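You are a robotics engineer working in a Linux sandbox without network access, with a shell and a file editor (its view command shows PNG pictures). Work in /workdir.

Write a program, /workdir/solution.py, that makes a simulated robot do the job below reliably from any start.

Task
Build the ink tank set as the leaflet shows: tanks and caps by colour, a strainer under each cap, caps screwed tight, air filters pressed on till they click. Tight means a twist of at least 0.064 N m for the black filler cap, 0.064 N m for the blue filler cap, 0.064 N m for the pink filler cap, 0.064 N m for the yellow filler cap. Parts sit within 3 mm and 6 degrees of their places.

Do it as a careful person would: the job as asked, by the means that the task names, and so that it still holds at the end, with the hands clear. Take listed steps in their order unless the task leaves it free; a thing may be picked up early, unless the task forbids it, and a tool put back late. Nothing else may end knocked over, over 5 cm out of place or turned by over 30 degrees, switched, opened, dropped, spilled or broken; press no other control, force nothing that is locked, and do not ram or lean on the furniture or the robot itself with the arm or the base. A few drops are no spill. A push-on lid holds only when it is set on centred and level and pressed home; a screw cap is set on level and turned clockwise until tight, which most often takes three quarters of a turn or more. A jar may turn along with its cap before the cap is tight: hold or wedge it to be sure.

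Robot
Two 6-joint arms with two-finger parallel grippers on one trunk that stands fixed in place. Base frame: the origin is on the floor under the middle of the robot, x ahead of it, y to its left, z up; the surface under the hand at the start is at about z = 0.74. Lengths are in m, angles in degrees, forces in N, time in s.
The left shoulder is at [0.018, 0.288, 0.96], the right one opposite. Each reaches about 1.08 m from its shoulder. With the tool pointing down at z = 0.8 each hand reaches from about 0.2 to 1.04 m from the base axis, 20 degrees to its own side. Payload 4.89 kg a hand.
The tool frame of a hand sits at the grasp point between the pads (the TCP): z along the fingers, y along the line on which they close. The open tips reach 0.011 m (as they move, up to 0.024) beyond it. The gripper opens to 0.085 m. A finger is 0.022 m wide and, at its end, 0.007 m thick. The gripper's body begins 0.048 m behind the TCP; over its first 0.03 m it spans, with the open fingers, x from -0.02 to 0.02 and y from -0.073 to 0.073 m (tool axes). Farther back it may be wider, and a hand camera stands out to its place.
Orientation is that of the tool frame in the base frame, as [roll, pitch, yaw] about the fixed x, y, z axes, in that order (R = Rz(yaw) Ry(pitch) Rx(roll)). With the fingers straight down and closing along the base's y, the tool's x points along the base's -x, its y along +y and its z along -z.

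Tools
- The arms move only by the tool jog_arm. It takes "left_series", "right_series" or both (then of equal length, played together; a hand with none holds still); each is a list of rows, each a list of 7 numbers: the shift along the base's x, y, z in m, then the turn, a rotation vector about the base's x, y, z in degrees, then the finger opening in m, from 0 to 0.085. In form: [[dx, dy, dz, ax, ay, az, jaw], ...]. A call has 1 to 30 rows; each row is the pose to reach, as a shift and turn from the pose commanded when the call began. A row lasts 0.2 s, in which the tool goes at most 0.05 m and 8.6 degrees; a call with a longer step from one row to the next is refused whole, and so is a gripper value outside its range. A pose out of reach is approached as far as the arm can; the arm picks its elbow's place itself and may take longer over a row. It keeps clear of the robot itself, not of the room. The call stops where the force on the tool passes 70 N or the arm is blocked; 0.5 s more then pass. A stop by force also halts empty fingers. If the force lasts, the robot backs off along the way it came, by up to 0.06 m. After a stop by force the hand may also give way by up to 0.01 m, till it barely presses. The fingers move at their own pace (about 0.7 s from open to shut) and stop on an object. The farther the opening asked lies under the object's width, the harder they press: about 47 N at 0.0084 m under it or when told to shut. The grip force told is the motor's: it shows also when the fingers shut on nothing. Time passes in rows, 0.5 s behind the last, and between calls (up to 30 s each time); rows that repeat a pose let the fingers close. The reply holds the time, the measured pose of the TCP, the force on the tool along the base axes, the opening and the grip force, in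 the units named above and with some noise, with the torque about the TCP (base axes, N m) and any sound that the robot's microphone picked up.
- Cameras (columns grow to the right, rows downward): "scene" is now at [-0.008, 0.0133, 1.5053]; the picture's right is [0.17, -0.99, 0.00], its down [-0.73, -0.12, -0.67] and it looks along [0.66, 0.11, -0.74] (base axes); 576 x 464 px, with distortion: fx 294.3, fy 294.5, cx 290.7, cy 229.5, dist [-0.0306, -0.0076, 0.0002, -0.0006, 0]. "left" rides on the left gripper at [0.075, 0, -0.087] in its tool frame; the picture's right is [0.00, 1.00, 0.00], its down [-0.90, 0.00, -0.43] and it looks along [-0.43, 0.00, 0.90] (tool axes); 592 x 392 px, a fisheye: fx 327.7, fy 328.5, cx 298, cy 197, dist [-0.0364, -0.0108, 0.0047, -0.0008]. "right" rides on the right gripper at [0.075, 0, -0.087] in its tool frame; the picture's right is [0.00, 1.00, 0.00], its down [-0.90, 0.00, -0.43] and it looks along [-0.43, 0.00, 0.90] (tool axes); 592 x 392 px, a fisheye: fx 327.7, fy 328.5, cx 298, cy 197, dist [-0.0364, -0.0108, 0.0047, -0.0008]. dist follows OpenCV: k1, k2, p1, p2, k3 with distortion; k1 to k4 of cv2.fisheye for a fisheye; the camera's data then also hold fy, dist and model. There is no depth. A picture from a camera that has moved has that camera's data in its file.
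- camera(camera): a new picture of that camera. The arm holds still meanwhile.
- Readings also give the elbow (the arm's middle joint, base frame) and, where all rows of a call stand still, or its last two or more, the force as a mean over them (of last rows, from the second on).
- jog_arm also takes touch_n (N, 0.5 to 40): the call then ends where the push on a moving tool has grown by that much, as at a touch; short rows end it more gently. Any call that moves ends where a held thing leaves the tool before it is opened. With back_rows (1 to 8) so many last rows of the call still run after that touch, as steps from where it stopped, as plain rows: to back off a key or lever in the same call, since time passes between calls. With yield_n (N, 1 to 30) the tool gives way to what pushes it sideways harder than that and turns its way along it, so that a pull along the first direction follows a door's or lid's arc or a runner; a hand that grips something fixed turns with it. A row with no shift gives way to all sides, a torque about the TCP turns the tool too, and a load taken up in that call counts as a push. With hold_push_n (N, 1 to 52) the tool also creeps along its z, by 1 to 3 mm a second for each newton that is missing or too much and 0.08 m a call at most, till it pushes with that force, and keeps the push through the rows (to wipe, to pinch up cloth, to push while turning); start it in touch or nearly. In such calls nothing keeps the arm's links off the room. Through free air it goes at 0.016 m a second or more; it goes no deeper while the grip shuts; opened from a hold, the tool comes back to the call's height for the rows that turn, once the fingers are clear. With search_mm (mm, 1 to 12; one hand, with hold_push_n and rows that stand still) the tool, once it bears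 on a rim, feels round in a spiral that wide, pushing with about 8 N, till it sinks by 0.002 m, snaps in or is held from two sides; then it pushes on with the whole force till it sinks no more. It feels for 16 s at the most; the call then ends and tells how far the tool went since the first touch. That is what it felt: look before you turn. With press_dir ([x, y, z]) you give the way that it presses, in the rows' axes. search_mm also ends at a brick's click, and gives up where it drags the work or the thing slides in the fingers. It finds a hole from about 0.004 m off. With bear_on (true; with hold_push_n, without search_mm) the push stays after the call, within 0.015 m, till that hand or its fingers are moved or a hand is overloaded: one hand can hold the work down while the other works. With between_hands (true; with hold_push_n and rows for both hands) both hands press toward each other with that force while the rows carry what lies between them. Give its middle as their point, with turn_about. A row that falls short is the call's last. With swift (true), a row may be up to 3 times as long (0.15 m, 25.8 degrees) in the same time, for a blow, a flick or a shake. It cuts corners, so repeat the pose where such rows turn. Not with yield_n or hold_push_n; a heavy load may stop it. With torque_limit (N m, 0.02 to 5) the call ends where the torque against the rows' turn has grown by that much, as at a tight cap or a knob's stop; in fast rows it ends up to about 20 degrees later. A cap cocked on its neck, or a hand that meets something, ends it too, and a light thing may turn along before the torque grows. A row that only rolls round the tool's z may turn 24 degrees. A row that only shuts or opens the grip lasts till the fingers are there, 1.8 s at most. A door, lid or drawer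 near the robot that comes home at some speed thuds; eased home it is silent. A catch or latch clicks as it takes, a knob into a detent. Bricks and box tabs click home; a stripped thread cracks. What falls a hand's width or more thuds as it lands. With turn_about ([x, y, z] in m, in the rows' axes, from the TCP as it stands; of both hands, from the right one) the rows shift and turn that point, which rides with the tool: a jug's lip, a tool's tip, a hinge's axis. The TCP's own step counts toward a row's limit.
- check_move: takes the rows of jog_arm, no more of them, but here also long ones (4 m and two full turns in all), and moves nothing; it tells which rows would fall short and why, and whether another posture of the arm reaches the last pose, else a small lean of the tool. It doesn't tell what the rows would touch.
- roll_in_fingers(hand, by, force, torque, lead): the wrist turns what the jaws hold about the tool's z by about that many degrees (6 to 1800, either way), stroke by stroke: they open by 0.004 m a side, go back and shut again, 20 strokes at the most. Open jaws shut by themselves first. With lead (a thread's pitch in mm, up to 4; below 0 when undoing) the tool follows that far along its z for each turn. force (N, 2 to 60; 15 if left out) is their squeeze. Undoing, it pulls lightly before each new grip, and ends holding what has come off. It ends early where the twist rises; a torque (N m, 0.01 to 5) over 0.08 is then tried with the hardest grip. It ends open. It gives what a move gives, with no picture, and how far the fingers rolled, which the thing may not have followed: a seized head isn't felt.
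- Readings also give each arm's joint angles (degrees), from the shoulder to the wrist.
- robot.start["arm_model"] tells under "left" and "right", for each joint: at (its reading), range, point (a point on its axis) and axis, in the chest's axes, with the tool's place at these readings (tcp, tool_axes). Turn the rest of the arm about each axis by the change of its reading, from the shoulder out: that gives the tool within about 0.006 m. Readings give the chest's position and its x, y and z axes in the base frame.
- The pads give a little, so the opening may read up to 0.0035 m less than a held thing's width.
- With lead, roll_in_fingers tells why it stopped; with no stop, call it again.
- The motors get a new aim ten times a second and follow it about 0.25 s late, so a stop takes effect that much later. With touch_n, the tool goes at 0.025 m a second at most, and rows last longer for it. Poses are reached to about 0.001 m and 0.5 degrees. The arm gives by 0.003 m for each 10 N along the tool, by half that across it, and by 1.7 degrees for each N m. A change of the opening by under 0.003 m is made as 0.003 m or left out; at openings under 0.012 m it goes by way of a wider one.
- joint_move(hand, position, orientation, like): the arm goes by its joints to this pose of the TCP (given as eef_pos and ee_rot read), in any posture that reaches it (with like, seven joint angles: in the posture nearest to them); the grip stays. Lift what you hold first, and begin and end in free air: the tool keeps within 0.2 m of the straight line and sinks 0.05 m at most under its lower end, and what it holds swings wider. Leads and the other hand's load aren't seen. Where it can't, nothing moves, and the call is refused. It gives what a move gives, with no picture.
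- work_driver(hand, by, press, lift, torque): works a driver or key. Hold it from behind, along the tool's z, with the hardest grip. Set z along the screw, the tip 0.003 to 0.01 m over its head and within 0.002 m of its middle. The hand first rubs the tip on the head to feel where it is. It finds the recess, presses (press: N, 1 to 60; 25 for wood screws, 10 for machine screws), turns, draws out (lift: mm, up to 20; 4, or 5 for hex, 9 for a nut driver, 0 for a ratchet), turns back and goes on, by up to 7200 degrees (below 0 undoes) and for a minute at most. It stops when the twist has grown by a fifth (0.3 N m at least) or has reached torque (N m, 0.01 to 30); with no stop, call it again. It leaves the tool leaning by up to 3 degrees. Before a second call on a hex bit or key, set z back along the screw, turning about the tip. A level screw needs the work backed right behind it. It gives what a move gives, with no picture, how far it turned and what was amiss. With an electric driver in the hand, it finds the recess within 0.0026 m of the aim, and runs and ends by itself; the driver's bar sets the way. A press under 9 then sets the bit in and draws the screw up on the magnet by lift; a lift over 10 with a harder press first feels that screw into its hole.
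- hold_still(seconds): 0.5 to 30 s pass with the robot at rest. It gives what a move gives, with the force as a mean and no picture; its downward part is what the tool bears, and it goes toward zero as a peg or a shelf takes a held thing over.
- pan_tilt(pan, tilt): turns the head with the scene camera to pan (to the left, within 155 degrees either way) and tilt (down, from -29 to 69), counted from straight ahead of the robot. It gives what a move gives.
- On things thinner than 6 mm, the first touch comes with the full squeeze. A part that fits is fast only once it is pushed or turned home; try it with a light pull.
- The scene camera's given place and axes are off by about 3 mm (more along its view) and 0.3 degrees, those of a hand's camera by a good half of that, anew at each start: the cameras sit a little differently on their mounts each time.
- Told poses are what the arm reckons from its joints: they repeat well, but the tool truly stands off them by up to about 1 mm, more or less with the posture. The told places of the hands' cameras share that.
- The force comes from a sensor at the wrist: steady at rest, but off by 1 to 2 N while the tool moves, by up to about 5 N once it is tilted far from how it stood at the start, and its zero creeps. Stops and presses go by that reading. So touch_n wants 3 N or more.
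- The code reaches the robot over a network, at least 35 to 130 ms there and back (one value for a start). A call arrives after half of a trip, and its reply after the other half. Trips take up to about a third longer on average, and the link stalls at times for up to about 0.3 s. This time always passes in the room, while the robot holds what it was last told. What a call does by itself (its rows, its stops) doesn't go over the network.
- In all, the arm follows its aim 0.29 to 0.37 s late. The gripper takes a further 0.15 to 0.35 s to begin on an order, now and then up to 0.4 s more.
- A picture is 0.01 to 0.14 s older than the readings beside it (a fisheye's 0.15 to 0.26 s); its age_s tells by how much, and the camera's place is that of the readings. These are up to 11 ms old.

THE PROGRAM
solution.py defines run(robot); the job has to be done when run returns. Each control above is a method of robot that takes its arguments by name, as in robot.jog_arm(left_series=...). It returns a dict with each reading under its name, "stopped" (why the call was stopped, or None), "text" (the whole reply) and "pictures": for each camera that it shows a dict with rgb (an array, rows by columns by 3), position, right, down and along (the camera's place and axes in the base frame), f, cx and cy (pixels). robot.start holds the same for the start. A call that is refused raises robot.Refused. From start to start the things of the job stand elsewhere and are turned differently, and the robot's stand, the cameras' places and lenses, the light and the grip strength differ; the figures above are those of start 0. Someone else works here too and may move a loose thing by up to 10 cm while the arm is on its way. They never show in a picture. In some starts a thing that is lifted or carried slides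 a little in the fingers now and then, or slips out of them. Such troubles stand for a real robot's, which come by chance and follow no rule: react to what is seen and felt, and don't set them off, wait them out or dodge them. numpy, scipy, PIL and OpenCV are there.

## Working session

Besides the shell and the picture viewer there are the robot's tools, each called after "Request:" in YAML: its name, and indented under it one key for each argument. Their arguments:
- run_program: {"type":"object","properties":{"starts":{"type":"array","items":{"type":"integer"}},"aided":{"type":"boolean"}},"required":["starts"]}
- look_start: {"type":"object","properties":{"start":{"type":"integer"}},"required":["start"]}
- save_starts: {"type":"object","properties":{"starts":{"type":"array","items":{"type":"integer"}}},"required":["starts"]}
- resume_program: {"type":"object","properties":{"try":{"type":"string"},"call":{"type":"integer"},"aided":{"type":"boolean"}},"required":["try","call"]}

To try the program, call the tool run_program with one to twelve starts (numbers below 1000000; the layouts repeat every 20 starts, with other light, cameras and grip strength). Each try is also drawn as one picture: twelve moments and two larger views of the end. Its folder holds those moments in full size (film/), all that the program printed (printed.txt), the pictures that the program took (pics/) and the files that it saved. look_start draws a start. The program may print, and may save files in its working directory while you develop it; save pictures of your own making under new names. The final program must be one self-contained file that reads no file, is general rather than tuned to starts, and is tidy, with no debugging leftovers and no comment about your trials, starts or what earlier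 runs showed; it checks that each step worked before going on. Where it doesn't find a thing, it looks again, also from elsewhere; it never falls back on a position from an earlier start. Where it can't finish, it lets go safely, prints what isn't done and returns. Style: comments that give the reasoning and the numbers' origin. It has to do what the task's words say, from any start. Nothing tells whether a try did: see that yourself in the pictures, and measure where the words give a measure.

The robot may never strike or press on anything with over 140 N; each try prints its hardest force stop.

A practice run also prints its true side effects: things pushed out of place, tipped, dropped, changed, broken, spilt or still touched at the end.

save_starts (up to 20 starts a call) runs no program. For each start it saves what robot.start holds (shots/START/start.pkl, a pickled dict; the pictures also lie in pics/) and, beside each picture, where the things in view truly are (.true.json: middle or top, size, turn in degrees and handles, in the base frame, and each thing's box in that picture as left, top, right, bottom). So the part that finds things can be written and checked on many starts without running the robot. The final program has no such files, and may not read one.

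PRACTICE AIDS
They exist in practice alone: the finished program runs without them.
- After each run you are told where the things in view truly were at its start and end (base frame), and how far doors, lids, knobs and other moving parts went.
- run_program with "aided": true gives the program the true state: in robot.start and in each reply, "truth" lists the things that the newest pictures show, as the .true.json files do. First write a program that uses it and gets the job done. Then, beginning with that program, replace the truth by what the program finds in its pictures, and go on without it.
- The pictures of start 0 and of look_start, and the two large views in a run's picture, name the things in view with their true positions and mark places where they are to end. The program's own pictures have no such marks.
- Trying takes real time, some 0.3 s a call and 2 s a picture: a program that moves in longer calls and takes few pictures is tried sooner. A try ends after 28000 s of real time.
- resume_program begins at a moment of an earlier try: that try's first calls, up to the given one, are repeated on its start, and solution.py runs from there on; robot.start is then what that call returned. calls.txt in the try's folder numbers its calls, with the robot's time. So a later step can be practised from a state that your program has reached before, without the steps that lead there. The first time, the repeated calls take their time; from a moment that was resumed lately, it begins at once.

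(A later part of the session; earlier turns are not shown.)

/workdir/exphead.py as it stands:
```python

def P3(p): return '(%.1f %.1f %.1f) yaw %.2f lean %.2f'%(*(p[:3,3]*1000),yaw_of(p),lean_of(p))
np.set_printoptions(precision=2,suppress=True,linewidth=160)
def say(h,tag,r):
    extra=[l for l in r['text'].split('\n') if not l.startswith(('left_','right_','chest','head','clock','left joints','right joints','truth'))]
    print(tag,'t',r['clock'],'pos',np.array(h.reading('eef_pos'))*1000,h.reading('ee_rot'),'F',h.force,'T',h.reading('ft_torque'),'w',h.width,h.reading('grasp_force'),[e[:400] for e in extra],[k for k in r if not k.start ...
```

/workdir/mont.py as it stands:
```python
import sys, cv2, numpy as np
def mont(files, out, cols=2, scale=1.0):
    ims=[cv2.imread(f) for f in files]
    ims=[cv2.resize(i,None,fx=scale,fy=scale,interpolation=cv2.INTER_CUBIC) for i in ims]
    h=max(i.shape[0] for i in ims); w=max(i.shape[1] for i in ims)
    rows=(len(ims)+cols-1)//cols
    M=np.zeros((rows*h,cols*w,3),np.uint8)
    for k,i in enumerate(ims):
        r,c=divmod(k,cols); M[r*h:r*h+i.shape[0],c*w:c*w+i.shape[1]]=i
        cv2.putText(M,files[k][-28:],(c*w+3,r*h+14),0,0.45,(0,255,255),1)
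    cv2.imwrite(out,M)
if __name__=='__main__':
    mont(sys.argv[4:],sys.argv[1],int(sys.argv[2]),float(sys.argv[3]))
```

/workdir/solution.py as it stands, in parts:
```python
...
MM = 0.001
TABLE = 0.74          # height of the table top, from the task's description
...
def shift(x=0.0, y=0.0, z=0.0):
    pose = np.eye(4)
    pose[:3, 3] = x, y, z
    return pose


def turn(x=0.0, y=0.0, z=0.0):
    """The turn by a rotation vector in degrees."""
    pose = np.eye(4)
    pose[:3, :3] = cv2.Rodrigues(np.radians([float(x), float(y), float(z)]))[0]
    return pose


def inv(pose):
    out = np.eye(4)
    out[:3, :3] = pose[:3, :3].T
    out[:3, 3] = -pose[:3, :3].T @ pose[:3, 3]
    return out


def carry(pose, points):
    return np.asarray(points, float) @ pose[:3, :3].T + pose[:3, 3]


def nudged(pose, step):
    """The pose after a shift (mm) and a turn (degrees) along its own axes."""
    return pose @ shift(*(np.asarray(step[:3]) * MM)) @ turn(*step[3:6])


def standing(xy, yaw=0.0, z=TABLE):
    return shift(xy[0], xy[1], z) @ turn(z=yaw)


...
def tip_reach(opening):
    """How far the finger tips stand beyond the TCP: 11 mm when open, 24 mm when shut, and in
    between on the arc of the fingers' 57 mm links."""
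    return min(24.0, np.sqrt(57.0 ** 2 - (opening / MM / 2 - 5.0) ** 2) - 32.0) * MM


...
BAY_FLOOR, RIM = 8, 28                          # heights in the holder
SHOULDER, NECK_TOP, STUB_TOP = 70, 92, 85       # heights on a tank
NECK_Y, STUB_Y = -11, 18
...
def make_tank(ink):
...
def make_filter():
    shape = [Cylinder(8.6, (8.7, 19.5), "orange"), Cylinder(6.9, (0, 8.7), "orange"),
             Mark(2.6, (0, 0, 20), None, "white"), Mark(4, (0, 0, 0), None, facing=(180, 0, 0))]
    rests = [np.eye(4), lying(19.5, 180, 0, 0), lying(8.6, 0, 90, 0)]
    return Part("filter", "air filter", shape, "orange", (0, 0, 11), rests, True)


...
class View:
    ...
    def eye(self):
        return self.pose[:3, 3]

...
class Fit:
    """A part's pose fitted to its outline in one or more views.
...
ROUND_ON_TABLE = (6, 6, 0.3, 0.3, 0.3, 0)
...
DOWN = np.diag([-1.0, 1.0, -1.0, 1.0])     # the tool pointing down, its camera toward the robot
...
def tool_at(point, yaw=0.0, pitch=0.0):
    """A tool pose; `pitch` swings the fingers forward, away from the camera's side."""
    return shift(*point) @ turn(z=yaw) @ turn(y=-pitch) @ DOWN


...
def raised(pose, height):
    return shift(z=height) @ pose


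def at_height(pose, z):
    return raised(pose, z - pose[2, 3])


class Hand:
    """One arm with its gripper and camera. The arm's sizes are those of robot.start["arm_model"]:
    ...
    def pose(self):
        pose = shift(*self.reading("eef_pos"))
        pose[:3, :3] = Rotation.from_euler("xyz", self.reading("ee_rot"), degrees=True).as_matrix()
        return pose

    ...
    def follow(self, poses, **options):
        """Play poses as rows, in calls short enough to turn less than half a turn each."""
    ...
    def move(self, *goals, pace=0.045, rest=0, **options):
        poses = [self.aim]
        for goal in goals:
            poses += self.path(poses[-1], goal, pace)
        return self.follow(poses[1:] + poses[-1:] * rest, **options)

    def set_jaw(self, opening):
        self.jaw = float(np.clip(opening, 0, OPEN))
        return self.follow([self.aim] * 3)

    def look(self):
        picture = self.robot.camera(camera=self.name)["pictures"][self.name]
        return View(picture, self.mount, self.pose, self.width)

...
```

Request:
resume_program:
  try: "007_start0"
  call: 289

```text
start 0: the program ran to its end; ended at 592 s after 79 calls; force stops 0; side effects: none; picture: runs/008_start0/film.png
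truly, at the start (base frame, m): tank holder middle [0.678, 0.155, 0.754], turned -84.0 degrees; black ink tank middle [0.63, 0.548, 0.786], turned 97.0 degrees; ink strainer middle [0.781, -0.078, 0.752], turned 9.0 degrees; blue ink tank middle [0.606, 0.433, 0.786], turned 88.0 degrees; ink strainer middle [0.73, -0.121, 0.752], turned 31.0 degrees; pink ink tank middle [0.796, 0.602, 0.786], turned 67.0 degrees; ink strainer middle [0.692, -0.19, 0.752], turned 135.0 degrees; yellow ink tank middle [0.694, 0.378, 0.786], turned 11.0 degrees; ink strainer middle [0.646, -0.17, 0.752], turned -168.0 degrees; tank cover plate middle [0.814, 0.429, 0.754], turned -97.0 degrees; black filler cap middle [0.658, 0.007, 0.752], turned 28.0 degrees; air filter middle [0.787, 0.068, 0.75], turned -91.0 degrees; blue filler cap middle [0.601, -0.275, 0.752], turned -45.0 degrees; air filter middle [0.809, 0.007, 0.75], turned 83.0 degrees; pink filler cap middle [0.562, 0.015, 0.752], turned -165.0 degrees; air filter middle [0.653, -0.07, 0.75], turned 175.0 degrees
truly, at the end (base frame, m): tank holder middle [0.678, 0.155, 0.754], turned -84.0 degrees; black ink tank middle [0.68, 0.233, 0.794], turned -84.0 degrees; blue ink tank middle [0.685, 0.181, 0.794], turned -84.0 degrees; ink strainer middle [0.674, 0.18, 0.835], turned 31.0 degrees; pink ink tank middle [0.69, 0.13, 0.794], turned -84.0 degrees; ink strainer middle [0.679, 0.128, 0.835], turned 134.0 degrees; yellow ink tank middle [0.695, 0.078, 0.794], turned -84.0 degrees; ink strainer middle [0.684, 0.077, 0.835], turned -169.0 degrees; tank cover plate middle [0.688, 0.155, 0.82], turned -84.0 degrees; black filler cap middle [0.669, 0.232, 0.838], turned 117.0 degrees; air filter middle [0.697,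 0.235, 0.834], turned -75.0 degrees; blue filler cap middle [0.601, -0.275, 0.752], turned -45.0 degrees; air filter middle [0.693, 0.192, 0.833], turned 126.0 degrees; pink filler cap middle [0.562, 0.015, 0.752], turned -165.0 degrees; air filter middle [0.708, 0.131, 0.834], turned -177.0 degrees; yellow filler cap middle [0.591, -0.173, 0.752], turned -71.0 degrees
.7 774.5) yaw -174.00 lean 180.00
grip t 551.4 pos [652.3 -69.9 774.4] [-179.8, 0.2, -174.0] F [ 0.  -0.3  0.5] T [0.04, -0.06, -0.02] w 0.0173 27.9 [] []
 held 0.6417910447761194 67 [-0.53  0.79 -0.29 -0.27  1.95  0.  ]
align t 556.5 pos [709.  132.1 871.4] [-180.0, -0.1, -174.0] F [-0.4  0.3  0.9] T [-0.05, -0.09, 0.0] w 0.0173 28.2 [] []
(709.1 132.0 867.5) yaw -174.00 lean 180.00
on t 559.3 pos [709.  131.9 865.3] [-180.0, -0.1, -174.0] F [0.  0.3 1.3] T [-0.01, 0.02, 0.0] w 0.0173 28.2 ["stopped in row 11 (left hand): the force on the tool changed by as much as was asked; the commanded pose now lies on the row's line, as far along as the tool got"] []
push 8 t 561.1 pos [709.3 131.8 865.2] [-180.0, 0.0, -174.0] F [-0.7  0.6  8.1] T [-0.03, 0.09, 0.0] w 0.0173 28.2 [] []
push 12 t 562.9 pos [709.5 131.6 865.1] [-180.0, 0.0, -174.0] F [-1.7  0.7 12.7] T [0.0, 0.13, 0.0] w 0.0173 28.1 [] []
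push 16 t 564.7 pos [710.5 132.1 864.5] [-179.8, 0.2, -174.0] F [ 0.1  0.1 14.9] T [-0.05, 0.09, 0.0] w 0.0173 28.3 [] []
push 20 t 566.5 pos [711.9 132.1 860.9] [-179.8, 0.6, -174.0] F [ 5.6 -0.5 14.6] T [0.05, -0.2, 0.01] w 0.0173 28.2 [] []
open t 569.9 pos [711.  131.8 859.6] [-179.8, 0.7, -174.0] F [0.  0.1 1.1] T [0.0, -0.03, 0.01] w 0.0284 0.1 [] []
touch t 577.8 pos [710.7 132.  869.5] [-179.8, 0.7, -174.0] F [-1.   0.   1.4] T [0.04, -0.15, -0.01] w 0.0 36.9 ["stopped in row 19 (left hand): the force on the tool changed by as much as was asked; the commanded pose now lies on the row's line, as far along as the tool got"] []
tip 10 t 579.6 pos [710.8 131.8 869.1] [-179.7, 0.9, -174.0] F [-0.7  0.4  9.9] T [0.03, -0.11, -0.01] w 0.0 36.6 [] []
tip 20 t 581.4 pos [711.  131.5 868.6] [-179.7, 1.0, -174.0] F [-2.4  1.1 19.5] T [0.01, -0.09, -0.02] w 0.0 35.7 [] []
tip 30 t 583.2 pos [711.1 131.7 867.8] [-179.6, 1.0, -174.0] F [-3.1  0.3 28.9] T [-0.02, 0.19, -0.02] w 0.0 37.0 ['heard: snap'] ['heard']
tip 40 t 585.0 pos [711.6 131.5 867.6] [-179.5, 1.2, -174.0] F [-4.5  0.8 39.9] T [0.01, 0.23, -0.02] w 0.0 37.0 [] []
tip 50 t 586.8 pos [712.7 131.2 867.5] [-179.5, 1.3, -174.0] F [-5.2  2.  50.3] T [-0.05, 0.35, -0.02] w 0.0 36.9 [] []
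over t 591.5 pos [ 662.6 -250.9  919.4] [-179.8, -0.1, -174.4] F [-0.3  0.   0.3] T [0.02, -0.05, -0.01] w 0.0328 0.2 ['left hand out of reach, approached as far as the arm can: row 11 (row 11: joint 3 at its end (1 is at the shoulder); short by 0.033 m and 0.0 degrees)'] ['left hand out of reach, approached as far as the arm can']
```

```bash
cd /workdir; cut -c1-330 runs/008_start0/printed.txt;  python3 mont.py v/m.png 4 0.8 $(ls runs/008_start0/pics/*left.png | head -20)
```

```text
park t 461.8 pos [ 449.9 -549.4 1050. ] [179.9, 0.2, 179.9] F [-0.3  0.5  0.4] T [-0.07, -0.02, -0.02] w 0.0851 0.0 [] []
over t 465.6 pos [787.4  68.2 805. ] [179.8, -0.1, -174.0] F [0.  0.5 0.8] T [-0.07, -0.01, -0.01] w 0.0324 0.1 [] []
filter 0.8461538461538461 [-0.96  0.43  0.   -0.01  0.02  0.  ]
down t 467.3 pos [786.1  68.8 775. ] [179.8, -0.1, -174.0] F [0.  0.6 0.5] T [-0.08, -0.03, 0.03] w 0.0324 0.1 [] []
(786.0 68.4 774.5) yaw -174.00 lean 180.00
grip t 470.2 pos [786.   68.8 775.1] [179.8, -0.1, -174.0] F [-0.2  0.5  0.5] T [-0.05, -0.05, 0.03] w 0.0173 27.3 [] []
 held 0.6515151515151515 66 [-0.59  0.87  0.   -0.47  0.48  0.  ]
align t 475.4 pos [696.9 235.6 871.9] [179.9, 0.0, -174.0] F [0.2 0.4 0.7] T [-0.06, 0.01, 0.01] w 0.0173 28.0 [] []
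(696.7 235.5 867.5) yaw -174.00 lean 180.00
on t 478.0 pos [697.2 235.4 865.9] [179.9, 0.0, -174.0] F [ 0.  -0.2  1.2] T [0.04, -0.01, 0.02] w 0.0173 27.6 ["stopped in row 10 (left hand): the force on the tool changed by as much as was asked; the commanded pose now lies on the row's line, as far along as the tool got"] []
push 8 t 479.8 pos [697.7 235.3 865.8] [179.9, 0.1, -174.0] F [-1.4  0.2  9.2] T [0.04, 0.03, 0.01] w 0.0173 27.8 [] []
push 12 t 481.6 pos [697.6 235.3 865.8] [179.9, 0.2, -174.0] F [-0.2  1.  11. ] T [-0.01, 0.0, 0.01] w 0.0173 27.7 [] []
push 16 t 483.4 pos [697.9 235.3 865.7] [179.9, 0.3, -174.0] F [-0.6  1.  14.8] T [0.03, 0.01, 0.01] w 0.0173 27.8 [] []
push 20 t 485.2 pos [698.6 235.2 865.2] [180.0, 0.4, -174.0] F [-0.9  1.4 19. ] T [-0.01, 0.09, 0.01] w 0.0173 28.1 [] []
open t 488.6 pos [698.2 235.3 865.4] [180.0, 0.4, -174.0] F [0.  0.2 0.5] T [-0.01, -0.03, 0.02] w 0.0281 0.1 [] []
touch t 495.8 pos [697.3 235.1 869.3] [180.0, 0.4, -174.0] F [0.1 0.8 1.9] T [-0.11, -0.02, 0.0] w 0.0 35.1 ["stopped in row 15 (left hand): the force on the tool changed by as much as was asked; the commanded pose now lies on the row's line, as far along as the tool got"] []
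tip 10 t 497.6 pos [697.7 235.3 868.8] [-179.9, 0.6, -174.0] F [-0.3  0.2 11.1] T [-0.1, -0.02, 0.0] w 0.0 36.9 [] []
tip 20 t 499.4 pos [697.8 235.4 868. ] [-179.9, 0.7, -174.0] F [-2.9  1.4 19.1] T [-0.1, -0.09, -0.01] w 0.0 37.0 ['heard: snap'] ['heard']
tip 30 t 501.2 pos [698.1 235.4 867.8] [-179.9, 0.9, -174.0] F [-4.7  1.8 29.5] T [-0.08, -0.1, 0.0] w 0.0 36.7 [] []
tip 40 t 503.0 pos [698.9 235.1 867.5] [-179.9, 1.0, -174.0] F [-5.5  2.4 40.2] T [-0.07, -0.01, -0.01] w 0.0 36.6 [] []
tip 50 t 504.8 pos [699.4 235.2 867.4] [-179.9, 1.3, -174.0] F [-6.3  3.2 49.9] T [-0.06, 0.02, -0.02] w 0.0 37.3 [] []
over t 509.7 pos [809.3   7.5 804.6] [179.9, -0.4, -174.0] F [0.4 0.6 0.7] T [-0.08, 0.03, 0.01] w 0.0328 0.0 [] []
filter 0.8333333333333334 [-1.07  0.64  0.   -0.01  0.01  0.  ]
down t 511.5 pos [808.2   7.6 774.1] [179.9, -0.4, -174.0] F [-0.1 -0.3  0.3] T [0.04, -0.05, 0.01] w 0.0328 0.0 [] []
(807.9 7.6 774.5) yaw -174.00 lean 180.00
grip t 514.2 pos [808.    7.6 774.2] [179.9, -0.4, -174.0] F [-0.3 -0.1  0.6] T [0.03, -0.08, 0.02] w 0.0173 28.8 [] []
 held 0.7796610169491526 59 [ 0.33  0.99  0.25 -0.49  0.97  0.  ]
align t 519.3 pos [702.4 183.8 871.4] [-179.9, -0.3, -174.0] F [-0.2 -0.4  0.9] T [0.07, -0.05, 0.03] w 0.0173 28.4 [] []
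(702.2 183.7 867.5) yaw -174.00 lean 180.00
on t 522.2 pos [702.4 183.7 864.9] [-179.9, -0.3, -174.0] F [-0.3 -0.4  1.1] T [0.07, -0.06, 0.02] w 0.0173 28.4 ["stopped in row 11 (left hand): the force on the tool changed by as much as was asked; the commanded pose now lies on the row's line, as far along as the tool got"] []
open t 525.1 pos [702.5 183.7 865. ] [-179.9, -0.3, -174.0] F [-0.6 -0.4  0.1] T [0.07, -0.12, 0.01] w 0.0281 0.1 [] []
touch t 533.2 pos [703.  183.8 867.2] [-180.0, -0.3, -174.0] F [-0.4  0.6  1.7] T [-0.09, -0.1, 0.01] w 0.0 35.1 ["stopped in row 21 (left hand): the force on the tool changed by as much as was asked; the commanded pose now lies on the row's line, as far along as the tool got"] []
tip 10 t 535.0 pos [703.2 183.8 866.8] [-180.0, -0.3, -174.0] F [-2.4  1.2 11.6] T [-0.05, 0.06, 0.01] w 0.0 35.0 [] []
tip 20 t 536.8 pos [703.  183.5 866.4] [-180.0, -0.2, -174.0] F [-1.2  2.1 19.4] T [-0.04, 0.16, 0.0] w 0.0 35.2 [] []
tip 30 t 538.6 pos [703.1 183.5 866.1] [179.9, -0.2, -174.0] F [-3.4  2.7 30. ] T [0.0, 0.31, 0.0] w 0.0 34.8 [] []
tip 40 t 540.4 pos [703.3 183.4 865.9] [179.9, -0.3, -174.0] F [-5.8  3.1 38.7] T [0.04, 0.39, 0.0] w 0.0 35.2 [] []
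tip 50 t 542.2 pos [703.5 183.6 865.8] [179.8, -0.4, -174.0] F [-8.   3.7 49.2] T [0.07, 0.55, 0.01] w 0.0 36.8 [] []
over t 547.1 pos [653.  -69.8 804.3] [-179.8, 0.2, -174.0] F [ 0.7 -0.1  0.6] T [0.01, 0.04, 0.0] w 0.0328 0.0 [] []
filter 0.8205128205128205 [-0.88  0.34  0.   -0.01  0.01  0.  ]
down t 548.7 pos [652.4 -69.9 774.5] [-179.8, 0.2, -174.0] F [-0.2  0.   0.6] T [0.01, -0.08, -0.02] w 0.0328 0.1 [] []
(652.1 -69.7 774.5) yaw -174.00 lean 180.00
grip t 551.4 pos [652.3 -69.9 774.4] [-179.8, 0.2, -174.0] F [ 0.  -0.3  0.5] T [0.04, -0.06, -0.02] w 0.0173 27.9 [] []
 held 0.6417910447761194 67 [-0.53  0.79 -0.29 -0.27  1.95  0.  ]
align t 556.5 pos [709.  132.1 871.4] [-180.0, -0.1, -174.0] F [-0.4  0.3  0.9] T [-0.05, -0.09, 0.0] w 0.0173 28.2 [] []
(709.1 132.0 867.5) yaw -174.00 lean 180.00
on t 559.3 pos [709.  131.9 865.3] [-180.0, -0.1, -174.0] F [0.  0.3 1.3] T [-0.01, 0.02, 0.0] w 0.0173 28.2 ["stopped in row 11 (left hand): the force on the tool changed by as much as was asked; the commanded pose now lies on the row's line, as far along as the tool got"] []
push 8 t 561.1 pos [709.3 131.8 865.2] [-180.0, 0.0, -174.0] F [-0.7  0.6  8.1] T [-0.03, 0.09, 0.0] w 0.0173 28.2 [] []
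push 12 t 562.9 pos [709.5 131.6 865.1] [-180.0, 0.0, -174.0] F [-1.7  0.7 12.7] T [0.0, 0.13, 0.0] w 0.0173 28.1 [] []
push 16 t 564.7 pos [710.5 132.1 864.5] [-179.8, 0.2, -174.0] F [ 0.1  0.1 14.9] T [-0.05, 0.09, 0.0] w 0.0173 28.3 [] []
push 20 t 566.5 pos [711.9 132.1 860.9] [-179.8, 0.6, -174.0] F [ 5.6 -0.5 14.6] T [0.05, -0.2, 0.01] w 0.0173 28.2 [] []
open t 569.9 pos [711.  131.8 859.6] [-179.8, 0.7, -174.0] F [0.  0.1 1.1] T [0.0, -0.03, 0.01] w 0.0284 0.1 [] []
touch t 577.8 pos [710.7 132.  869.5] [-179.8, 0.7, -174.0] F [-1.   0.   1.4] T [0.04, -0.15, -0.01] w 0.0 36.9 ["stopped in row 19 (left hand): the force on the tool changed by as much as was asked; the commanded pose now lies on the row's line, as far along as the tool got"] []
tip 10 t 579.6 pos [710.8 131.8 869.1] [-179.7, 0.9, -174.0] F [-0.7  0.4  9.9] T [0.03, -0.11, -0.01] w 0.0 36.6 [] []
tip 20 t 581.4 pos [711.  131.5 868.6] [-179.7, 1.0, -174.0] F [-2.4  1.1 19.5] T [0.01, -0.09, -0.02] w 0.0 35.7 [] []
tip 30 t 583.2 pos [711.1 131.7 867.8] [-179.6, 1.0, -174.0] F [-3.1  0.3 28.9] T [-0.02, 0.19, -0.02] w 0.0 37.0 ['heard: snap'] ['heard']
tip 40 t 585.0 pos [711.6 131.5 867.6] [-179.5, 1.2, -174.0] F [-4.5  0.8 39.9] T [0.01, 0.23, -0.02] w 0.0 37.0 [] []
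tip 50 t 586.8 pos [712.7 131.2 867.5] [-179.5, 1.3, -174.0] F [-5.2  2.  50.3] T [-0.05, 0.35, -0.02] w 0.0 36.9 [] []
over t 591.5 pos [ 662.6 -250.9  919.4] [-179.8, -0.1, -174.4] F [-0.3  0.   0.3] T [0.02, -0.05, -0.01] w 0.0328 0.2 ['left hand out of reach, approached as far as the arm can: row 11 (row 11: joint 3 at its end (1 is at the shoulder); short by 0.033 m and 0.0 degrees)'] ['left hand out of reach, approached as far as the arm ca
```

```bash
cd /workdir; ls runs; python3 mont.py v/m.png 4 0.8 $(ls runs/008_start0/pics/*left.png | head -16)
```

```text
002_start0
003_start0
004_start0
005_start0
006_start0
007_start0
008_start0
```

View /workdir/v/m.png

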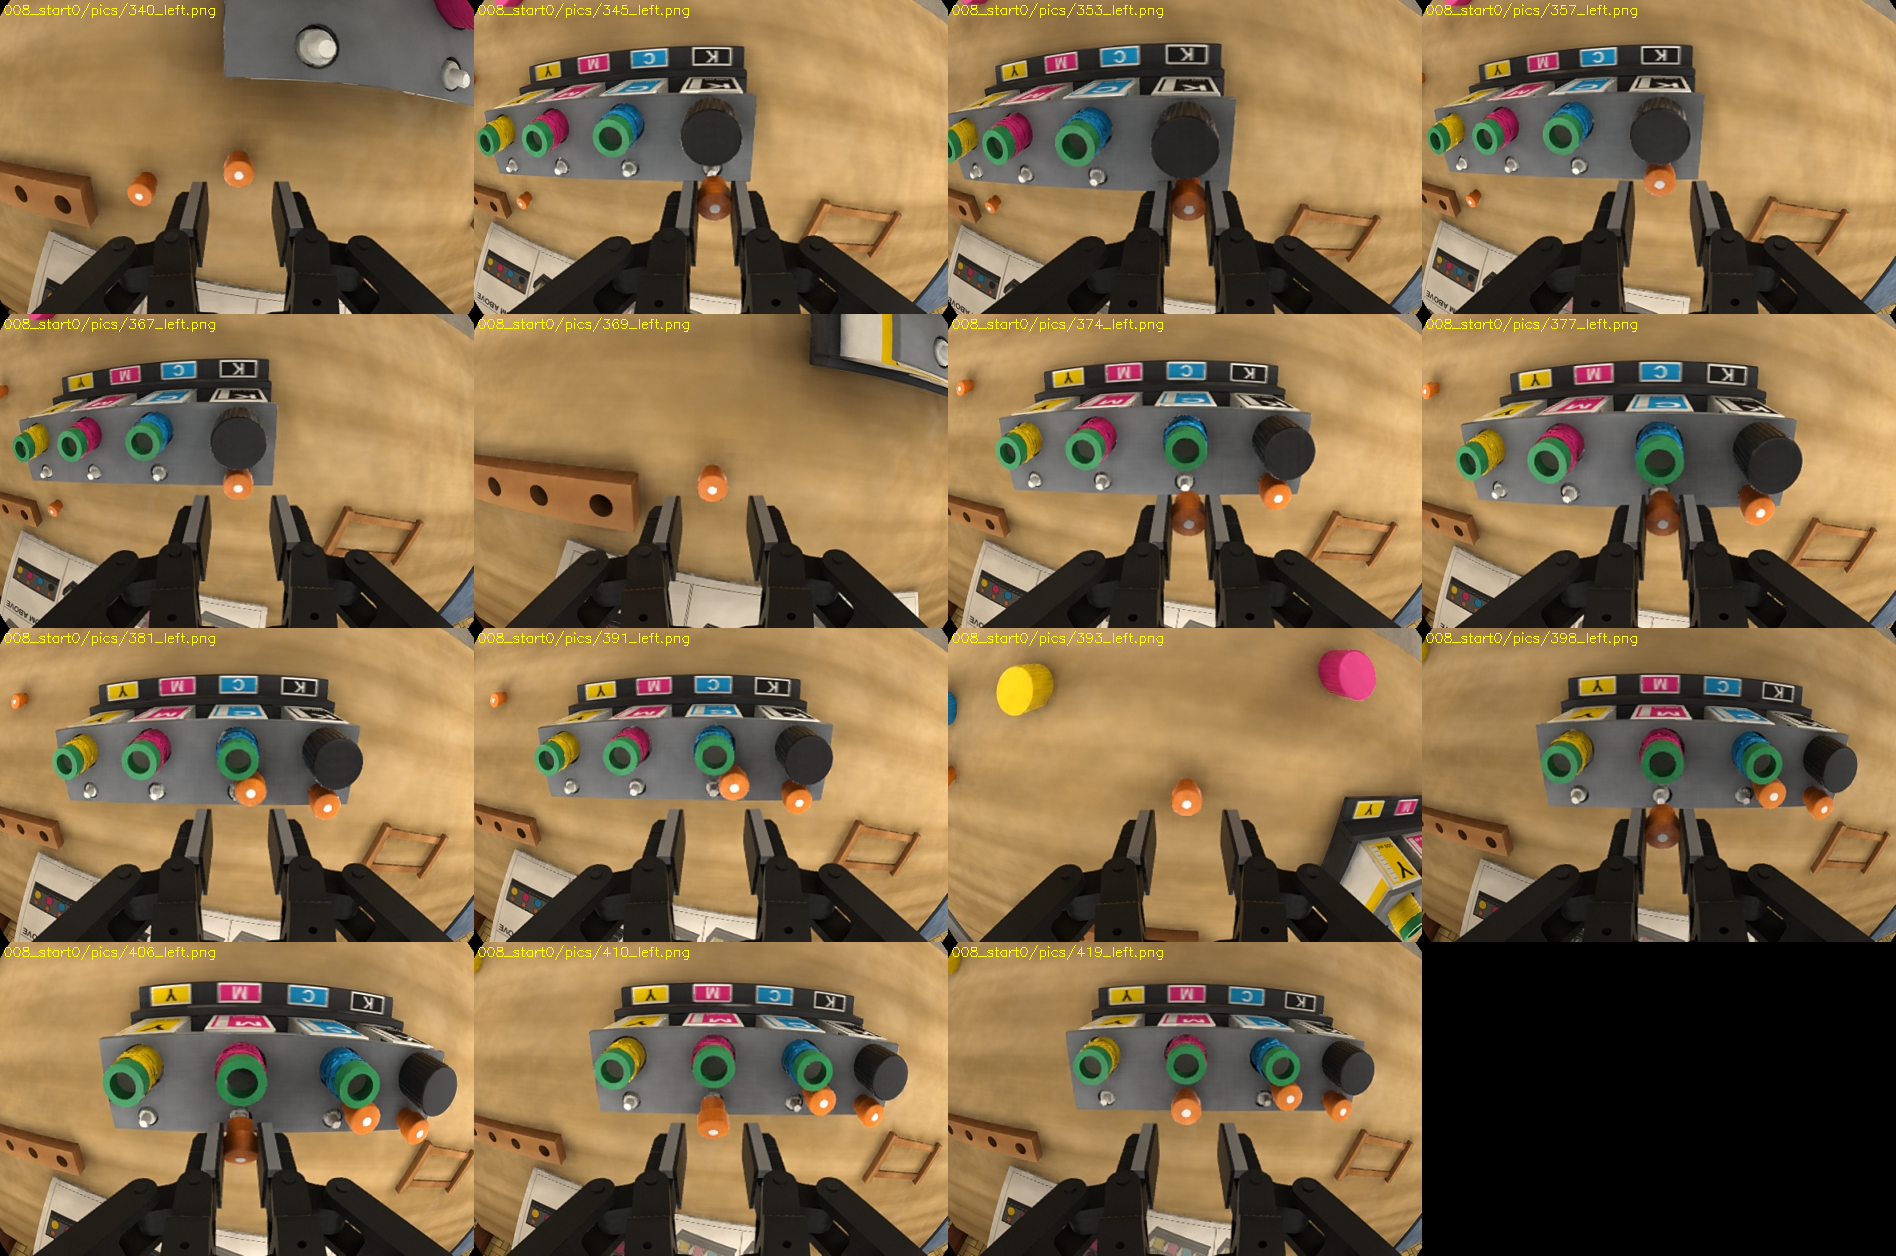

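```bash
cd /workdir && python3 - <<'E'
import cv2,numpy as np
def c(f,x,y,r=40,s=6):
    im=cv2.imread(f); im=cv2.copyMakeBorder(im,r,r,r,r,0); return cv2.resize(im[y:y+2*r,x:x+2*r],None,fx=s,fy=s,interpolation=cv2.INTER_CUBIC)
A=[c('runs/008_start0/pics/340_left.png',398,60),c('runs/008_start0/pics/340_left.png',560,92),c('runs/004_start0/pics/106_left.png',247,196),c('runs/004_start0/pics/106_left.png',262,315)]
B=[c('runs/008_start0/pics/406_left.png',185,218),c('runs/008_start0/pics/406_left.png',300,235),c('runs/008_start0/pics/377_left.png',300,235),c('runs/008_start0/pics/345_left.png',300,235)]
cv2.imwrite('v/m.png',np.vstack([np.hstack(A),np.hstack(B)]))
E
cat > exp6.py <<'E'
def run(robot):
    R=dict(robot.start); L=Hand(robot,'left',R); L.jaw=0.04; Rh=Hand(robot,'right',R)
    Rh.move(tool_at([0.45,-0.55,1.05],0))
    L.mount=nudged(np.eye(4),[-1.6,-0.35,2.3,-0.23,0.32,-0.05])
    H=standing((0.687,0.156),-84)
    # views of a filter and of a stub from four sides at two heights
    for c,zs in (((0.653,-0.07),(0.80,0.87)),(carry(H,[0.026,0.018,0])[:2],(0.885,))):
        for z in zs:
            for yaw in (-120,-60,0,60,120) if z!=0.87 else (120,0,-120):
                if z==0.80 and yaw==-120: L.move(at_height(L.aim,0.92),tool_at([*c,0.92],yaw))
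                if z==0.885 and yaw==-120: L.move(at_height(L.aim,0.92),tool_at([*c,0.92],yaw))
                L.move(tool_at([*c,z],yaw),rest=2); L.look()
    s=make_filter(); s.pose=standing((0.653,-0.07))
    g=shift(z=0.0105+tip_reach(0.017))@turn(z=6)@DOWN
    L.jaw=0.032
    L.move(at_height(L.aim,0.92),at_height(s.pose@g,0.92),raised(s.pose@g,0.03),rest=2)
    f=Fit([L.look()],s.shape,s.pose,ROUND_ON_TABLE); print('filter',f.score,f.step); s.pose=shift(*f.pose[:2,3],TABLE)
    say(L,'down',L.move(s.pose@g,pace=0.01)); print(P3(s.pose@g))
    say(L,'grip',L.set_jaw(0.008))
    L.move(at_height(L.aim,0.91))
    tank=make_tank('pink'); tank.pose=H@shift(26*MM,0,BAY_FLOOR*MM)
    tip=carry(tank.pose,[0,STUB_Y*MM,STUB_TOP*MM]); goal=shift(*tip)@g
    L.move(at_height(goal,0.91),raised(goal,0.012),rest=2)
    f=Fit([L.look()],s.shape,L.pose@inv(g),(3,1,2,1,5,0)); print(' held',f.score,f.count,f.step); print(P3(goal))
    for dx,dy in [(0,0),(1,0),(2,0),(3,0),(-1,0),(-2,0),(-3,0),(0,1),(0,2),(0,3),(0,-1),(0,-2),(0,-3)]:
        t=shift(dx*MM,dy*MM)@goal
        L.move(raised(t,0.003)); L.move(raised(t,-0.012),pace=0.001,touch_n=3); print(dx,dy,(L.pose[:3,3]-goal[:3,3])*1000,L.force)
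        L.move(raised(t,0.003))
    for dx,dy in [(2,0),(-2,0),(0,2),(-2,-2)]:
        t=shift(dx*MM,dy*MM)@goal
        L.move(raised(t,0.003)); L.move(raised(t,-0.012),pace=0.001,touch_n=3); print(dx,dy,(L.pose[:3,3]-goal[:3,3])*1000,L.force)
        say(L,'search',L.follow([L.aim]*3,hold_push_n=8,search_mm=4)); print((L.pose[:3,3]-goal[:3,3])*1000)
        L.look()
        L.move(raised(L.pose,0.012),rest=2)
        f=Fit([L.look()],s.shape,L.pose@inv(g),(3,1,2,1,5,0)); print(' held',f.score,f.count,f.step)
E
cat src/*.py exphead.py exp6.py > solution.py
```

```text
(no output)
```

View /workdir/v/m.png

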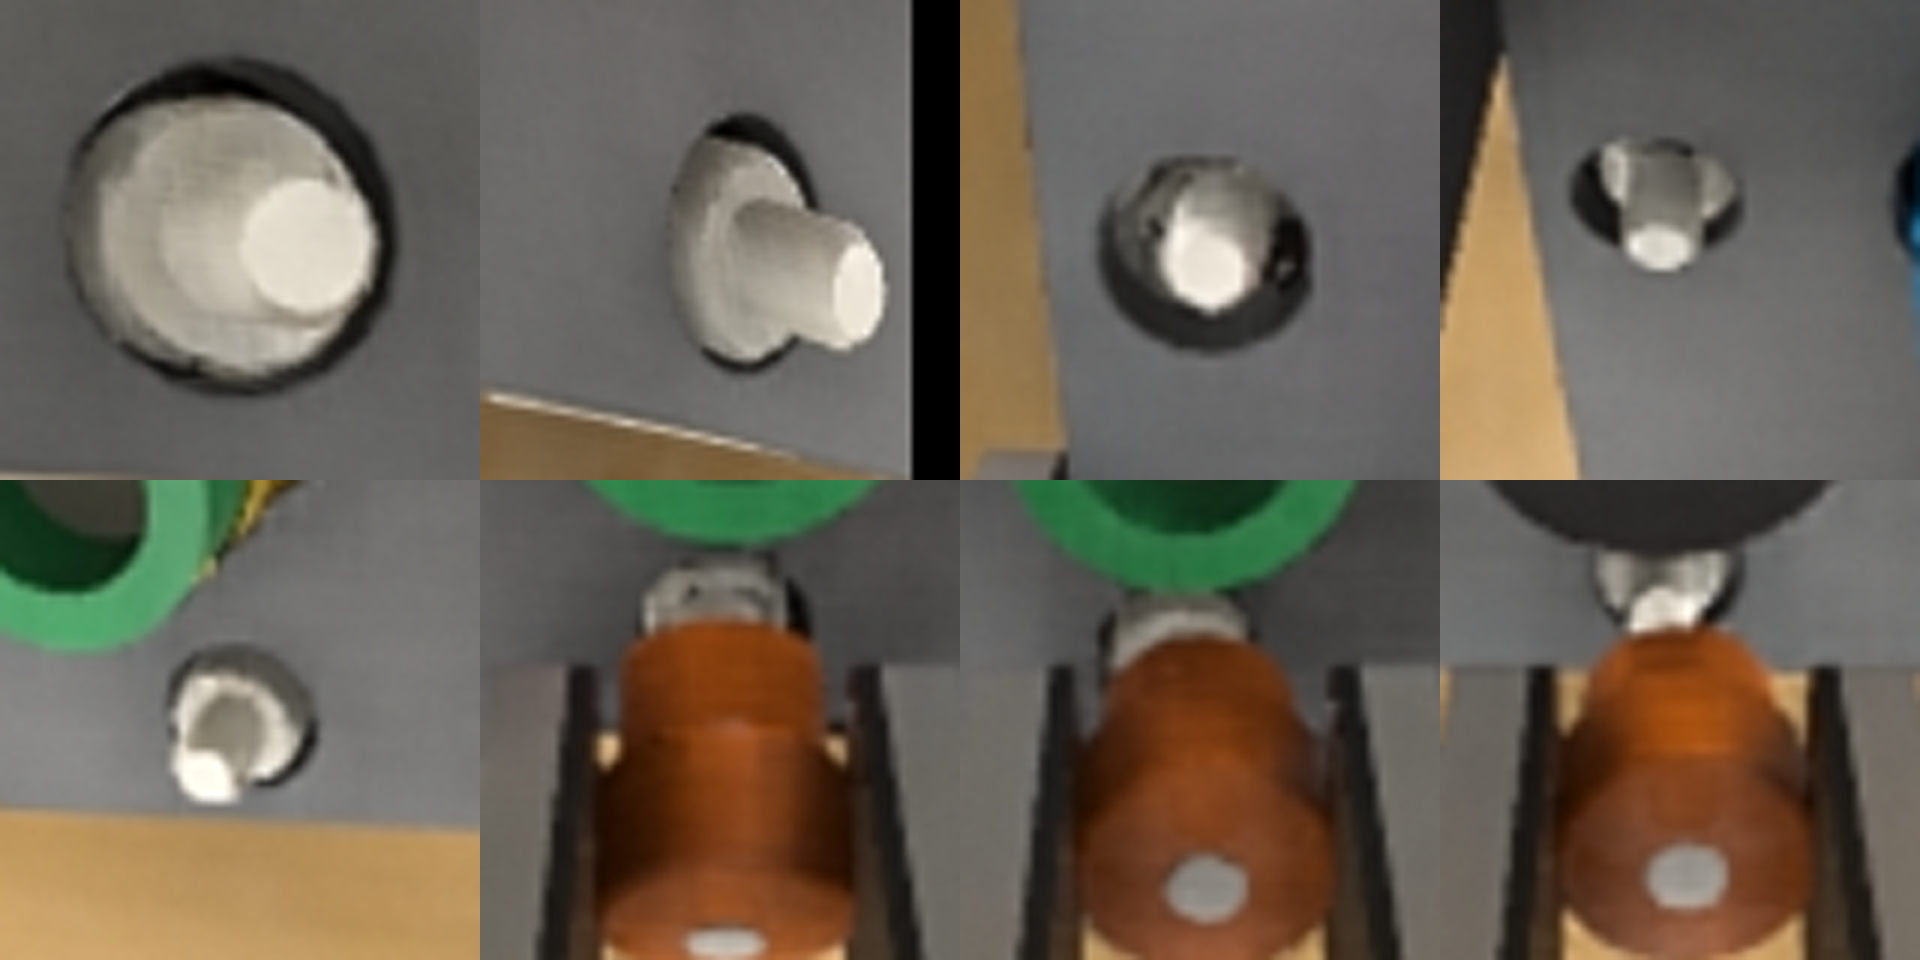

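Request:
resume_program:
  try: "007_start0"
  call: 289

```text
start 0: the program ran to its end; ended at 660 s after 100 calls; force stops 0; side effects: ink filter is still touched; picture: runs/009_start0/film.png
truly, at the start (base frame, m): tank holder middle [0.678, 0.155, 0.754], turned -84.0 degrees; black ink tank middle [0.63, 0.548, 0.786], turned 97.0 degrees; ink strainer middle [0.781, -0.078, 0.752], turned 9.0 degrees; blue ink tank middle [0.606, 0.433, 0.786], turned 88.0 degrees; ink strainer middle [0.73, -0.121, 0.752], turned 31.0 degrees; pink ink tank middle [0.796, 0.602, 0.786], turned 67.0 degrees; ink strainer middle [0.692, -0.19, 0.752], turned 135.0 degrees; yellow ink tank middle [0.694, 0.378, 0.786], turned 11.0 degrees; ink strainer middle [0.646, -0.17, 0.752], turned -168.0 degrees; tank cover plate middle [0.814, 0.429, 0.754], turned -97.0 degrees; black filler cap middle [0.658, 0.007, 0.752], turned 28.0 degrees; air filter middle [0.787, 0.068, 0.75], turned -91.0 degrees; blue filler cap middle [0.601, -0.275, 0.752], turned -45.0 degrees; air filter middle [0.809, 0.007, 0.75], turned 83.0 degrees; pink filler cap middle [0.562, 0.015, 0.752], turned -165.0 degrees; air filter middle [0.653, -0.07, 0.75], turned 175.0 degrees
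truly, at the end (base frame, m): tank holder middle [0.678, 0.155, 0.754], turned -84.0 degrees; black ink tank middle [0.679, 0.233, 0.794], turned -84.0 degrees; blue ink tank middle [0.684, 0.182, 0.794], turned -84.0 degrees; ink strainer middle [0.674, 0.181, 0.835], turned 33.0 degrees; pink ink tank middle [0.689, 0.129, 0.794], turned -84.0 degrees; ink strainer middle [0.679, 0.129, 0.835], turned 134.0 degrees; yellow ink tank middle [0.695, 0.078, 0.794], turned -84.0 degrees; ink strainer middle [0.684, 0.078, 0.835], turned -169.0 degrees; tank cover plate middle [0.686, 0.155, 0.82], turned -84.0 degrees; black filler cap middle [0.668, 0.232, 0.838], turned 118.0 degrees; air filter middle [0.787, 0.068, 0.75], turned -91.0 degrees; blue filler cap middle [0.601, -0.275, 0.752], turned -45.0 degrees; air filter middle [0.809, 0.007, 0.75], turned 83.0 degrees; pink filler cap middle [0.562, 0.015, 0.752], turned -165.0 degrees; air filter middle [0.705, 0.13, 0.845], turned 176.0 degrees; yellow filler cap middle [0.591, -0.173, 0.752], turned -71.0 degrees
.01  0.  ]
down t 514.9 pos [652.  -69.3 774.5] [179.9, 0.1, -173.9] F [-0.1 -0.2  0.7] T [0.03, -0.04, 0.01] w 0.0324 0.1 [] []
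(651.9 -69.8 774.5) yaw -174.00 lean 180.00
grip t 517.1 pos [652.  -69.3 774.5] [179.9, 0.1, -173.9] F [-0.1 -0.5  0.4] T [0.07, -0.03, 0.01] w 0.0173 34.7 [] []
 held 0.734375 64 [-0.2   0.6  -0.2  -0.29  1.29  0.  ]
(707.6 132.0 867.5) yaw -174.00 lean 180.00
0 0 [ 0.38 -0.52 -7.9 ] [-0.3 -0.1  1.2]
1 0 [ 1.28  0.08 -2.  ] [-0.6  0.4  0.9]
2 0 [ 2.18  0.38 -1.9 ] [-0.3 -0.5  1.1]
3 0 [ 2.98 -0.32 -1.7 ] [-0.5  0.1  1.4]
-1 0 [-1.12 -0.12 -1.5 ] [-0.3  0.2  0.5]
-2 0 [-1.92 -0.42 -2.  ] [-0.2  0.5  1. ]
-3 0 [-3.02  0.08 -1.7 ] [-0.4  0.8  0.9]
0 1 [ 0.38  0.58 -1.9 ] [ 0.6 -0.2  0.8]
0 2 [ 0.38  1.88 -2.  ] [-0.6  0.4  0.7]
0 3 [-0.12  2.68 -2.  ] [-0.2  0.1  1.1]
0 -1 [ 0.28 -1.42 -7.6 ] [0.2 0.2 1. ]
0 -2 [ 0.08 -1.82 -7.6 ] [-0.9  0.1  0.9]
0 -3 [-0.12 -3.02 -2.  ] [-0.3 -0.4  0.4]
2 0 [ 1.78 -0.62 -2.1 ] [ 0.  -0.3  1. ]
search t 589.3 pos [706.2 130.9 859.8] [179.9, 0.2, -173.7] F [-0.5 -0.1  1.7] T [0.04, -0.11, -0.01] w 0.0173 34.4 ['the left tool went since the first touch: [-0.0032, -0.0003, -0.0057]', 'stopped in row 3 (left hand): it sank and bears again, or is held from two sides; the commanded pose is now the measured one'] ['the left tool went since the first touch']
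[-1.42 -1.12 -7.7 ]
 held 0.7936507936507936 63 [-0.2   0.91 -0.03 -0.37  0.97  0.  ]
-2 0 [-1.32  0.18 -7.5 ] [ 1.3 -0.7  1.7]
search t 612.6 pos [706.3 132.1 859.6] [-179.6, 0.2, -173.8] F [ 0.2 -1.6  8. ] T [-0.08, -0.04, 0.01] w 0.0173 34.6 ['the left tool went since the first touch: [-0.0003, 0.0002, -0.0001]'] ['the left tool went since the first touch']
[-1.32  0.08 -7.9 ]
 held 0.7272727272727273 66 [-0.52  0.78  0.13 -0.14  0.33  0.  ]
0 2 [-0.02  2.68 -2.1 ] [0.5 0.6 0.8]
search t 635.1 pos [705.7 133.9 865.9] [-179.6, 0.1, -174.3] F [-1.3 -2.1  8.2] T [-0.05, 0.03, -0.02] w 0.0173 34.8 ['the left tool went since the first touch: [-0.0024, -0.0007, 0.0006]'] ['the left tool went since the first touch']
[-1.92  1.88 -1.6 ]
 held 0.676923076923077 65 [ 0.05  0.71 -0.12 -0.08 -0.09  0.  ]
-2 -2 [-1.42 -1.62 -7.7 ] [-0.4  0.   1.2]
search t 658.6 pos [705.9 129.9 859.3] [179.8, 0.3, -174.1] F [3.4 1.2 7.1] T [0.11, -0.07, -0.01] w 0.0173 34.8 ['the left tool went since the first touch: [-0.0006, -0.0008, -0.0001]'] ['the left tool went since the first touch']
[-1.72 -2.12 -8.2 ]
 held 0.8360655737704918 61 [ 0.14  1.06 -0.13 -0.17  1.11  0.  ]
```

```bash
cd /workdir; cut -c1-530 runs/009_start0/printed.txt; ls runs/009_start0/pics/*.png
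```

```text
filter 0.8701298701298701 [-1.13  0.17 -0.    0.    0.01  0.  ]
down t 514.9 pos [652.  -69.3 774.5] [179.9, 0.1, -173.9] F [-0.1 -0.2  0.7] T [0.03, -0.04, 0.01] w 0.0324 0.1 [] []
(651.9 -69.8 774.5) yaw -174.00 lean 180.00
grip t 517.1 pos [652.  -69.3 774.5] [179.9, 0.1, -173.9] F [-0.1 -0.5  0.4] T [0.07, -0.03, 0.01] w 0.0173 34.7 [] []
 held 0.734375 64 [-0.2   0.6  -0.2  -0.29  1.29  0.  ]
(707.6 132.0 867.5) yaw -174.00 lean 180.00
0 0 [ 0.38 -0.52 -7.9 ] [-0.3 -0.1  1.2]
1 0 [ 1.28  0.08 -2.  ] [-0.6  0.4  0.9]
2 0 [ 2.18  0.38 -1.9 ] [-0.3 -0.5  1.1]
3 0 [ 2.98 -0.32 -1.7 ] [-0.5  0.1  1.4]
-1 0 [-1.12 -0.12 -1.5 ] [-0.3  0.2  0.5]
-2 0 [-1.92 -0.42 -2.  ] [-0.2  0.5  1. ]
-3 0 [-3.02  0.08 -1.7 ] [-0.4  0.8  0.9]
0 1 [ 0.38  0.58 -1.9 ] [ 0.6 -0.2  0.8]
0 2 [ 0.38  1.88 -2.  ] [-0.6  0.4  0.7]
0 3 [-0.12  2.68 -2.  ] [-0.2  0.1  1.1]
0 -1 [ 0.28 -1.42 -7.6 ] [0.2 0.2 1. ]
0 -2 [ 0.08 -1.82 -7.6 ] [-0.9  0.1  0.9]
0 -3 [-0.12 -3.02 -2.  ] [-0.3 -0.4  0.4]
2 0 [ 1.78 -0.62 -2.1 ] [ 0.  -0.3  1. ]
search t 589.3 pos [706.2 130.9 859.8] [179.9, 0.2, -173.7] F [-0.5 -0.1  1.7] T [0.04, -0.11, -0.01] w 0.0173 34.4 ['the left tool went since the first touch: [-0.0032, -0.0003, -0.0057]', 'stopped in row 3 (left hand): it sank and bears again, or is held from two sides; the commanded pose is now the measured one'] ['the left tool went since the first touch']
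[-1.42 -1.12 -7.7 ]
 held 0.7936507936507936 63 [-0.2   0.91 -0.03 -0.37  0.97  0.  ]
-2 0 [-1.32  0.18 -7.5 ] [ 1.3 -0.7  1.7]
search t 612.6 pos [706.3 132.1 859.6] [-179.6, 0.2, -173.8] F [ 0.2 -1.6  8. ] T [-0.08, -0.04, 0.01] w 0.0173 34.6 ['the left tool went since the first touch: [-0.0003, 0.0002, -0.0001]'] ['the left tool went since the first touch']
[-1.32  0.08 -7.9 ]
 held 0.7272727272727273 66 [-0.52  0.78  0.13 -0.14  0.33  0.  ]
0 2 [-0.02  2.68 -2.1 ] [0.5 0.6 0.8]
search t 635.1 pos [705.7 133.9 865.9] [-179.6, 0.1, -174.3] F [-1.3 -2.1  8.2] T [-0.05, 0.03, -0.02] w 0.0173 34.8 ['the left tool went since the first touch: [-0.0024, -0.0007, 0.0006]'] ['the left tool went since the first touch']
[-1.92  1.88 -1.6 ]
 held 0.676923076923077 65 [ 0.05  0.71 -0.12 -0.08 -0.09  0.  ]
-2 -2 [-1.42 -1.62 -7.7 ] [-0.4  0.   1.2]
search t 658.6 pos [705.9 129.9 859.3] [179.8, 0.3, -174.1] F [3.4 1.2 7.1] T [0.11, -0.07, -0.01] w 0.0173 34.8 ['the left tool went since the first touch: [-0.0006, -0.0008, -0.0001]'] ['the left tool went since the first touch']
[-1.72 -2.12 -8.2 ]
 held 0.8360655737704918 61 [ 0.14  1.06 -0.13 -0.17  1.11  0.  ]
runs/009_start0/pics/343_left.png
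runs/009_start0/pics/345_left.png
runs/009_start0/pics/347_left.png
runs/009_start0/pics/349_left.png
runs/009_start0/pics/352_left.png
runs/009_start0/pics/354_left.png
runs/009_start0/pics/356_left.png
runs/009_start0/pics/358_left.png
runs/009_start0/pics/361_left.png
runs/009_start0/pics/363_left.png
runs/009_start0/pics/365_left.png
runs/009_start0/pics/367_left.png
runs/009_start0/pics/370_left.png
runs/009_start0/pics/372_left.png
runs/009_start0/pics/377_left.png
runs/009_start0/pics/422_left.png
runs/009_start0/pics/424_left.png
runs/009_start0/pics/429_left.png
runs/009_start0/pics/431_left.png
runs/009_start0/pics/436_left.png
runs/009_start0/pics/438_left.png
runs/009_start0/pics/442_left.png
runs/009_start0/pics/444_left.png
```

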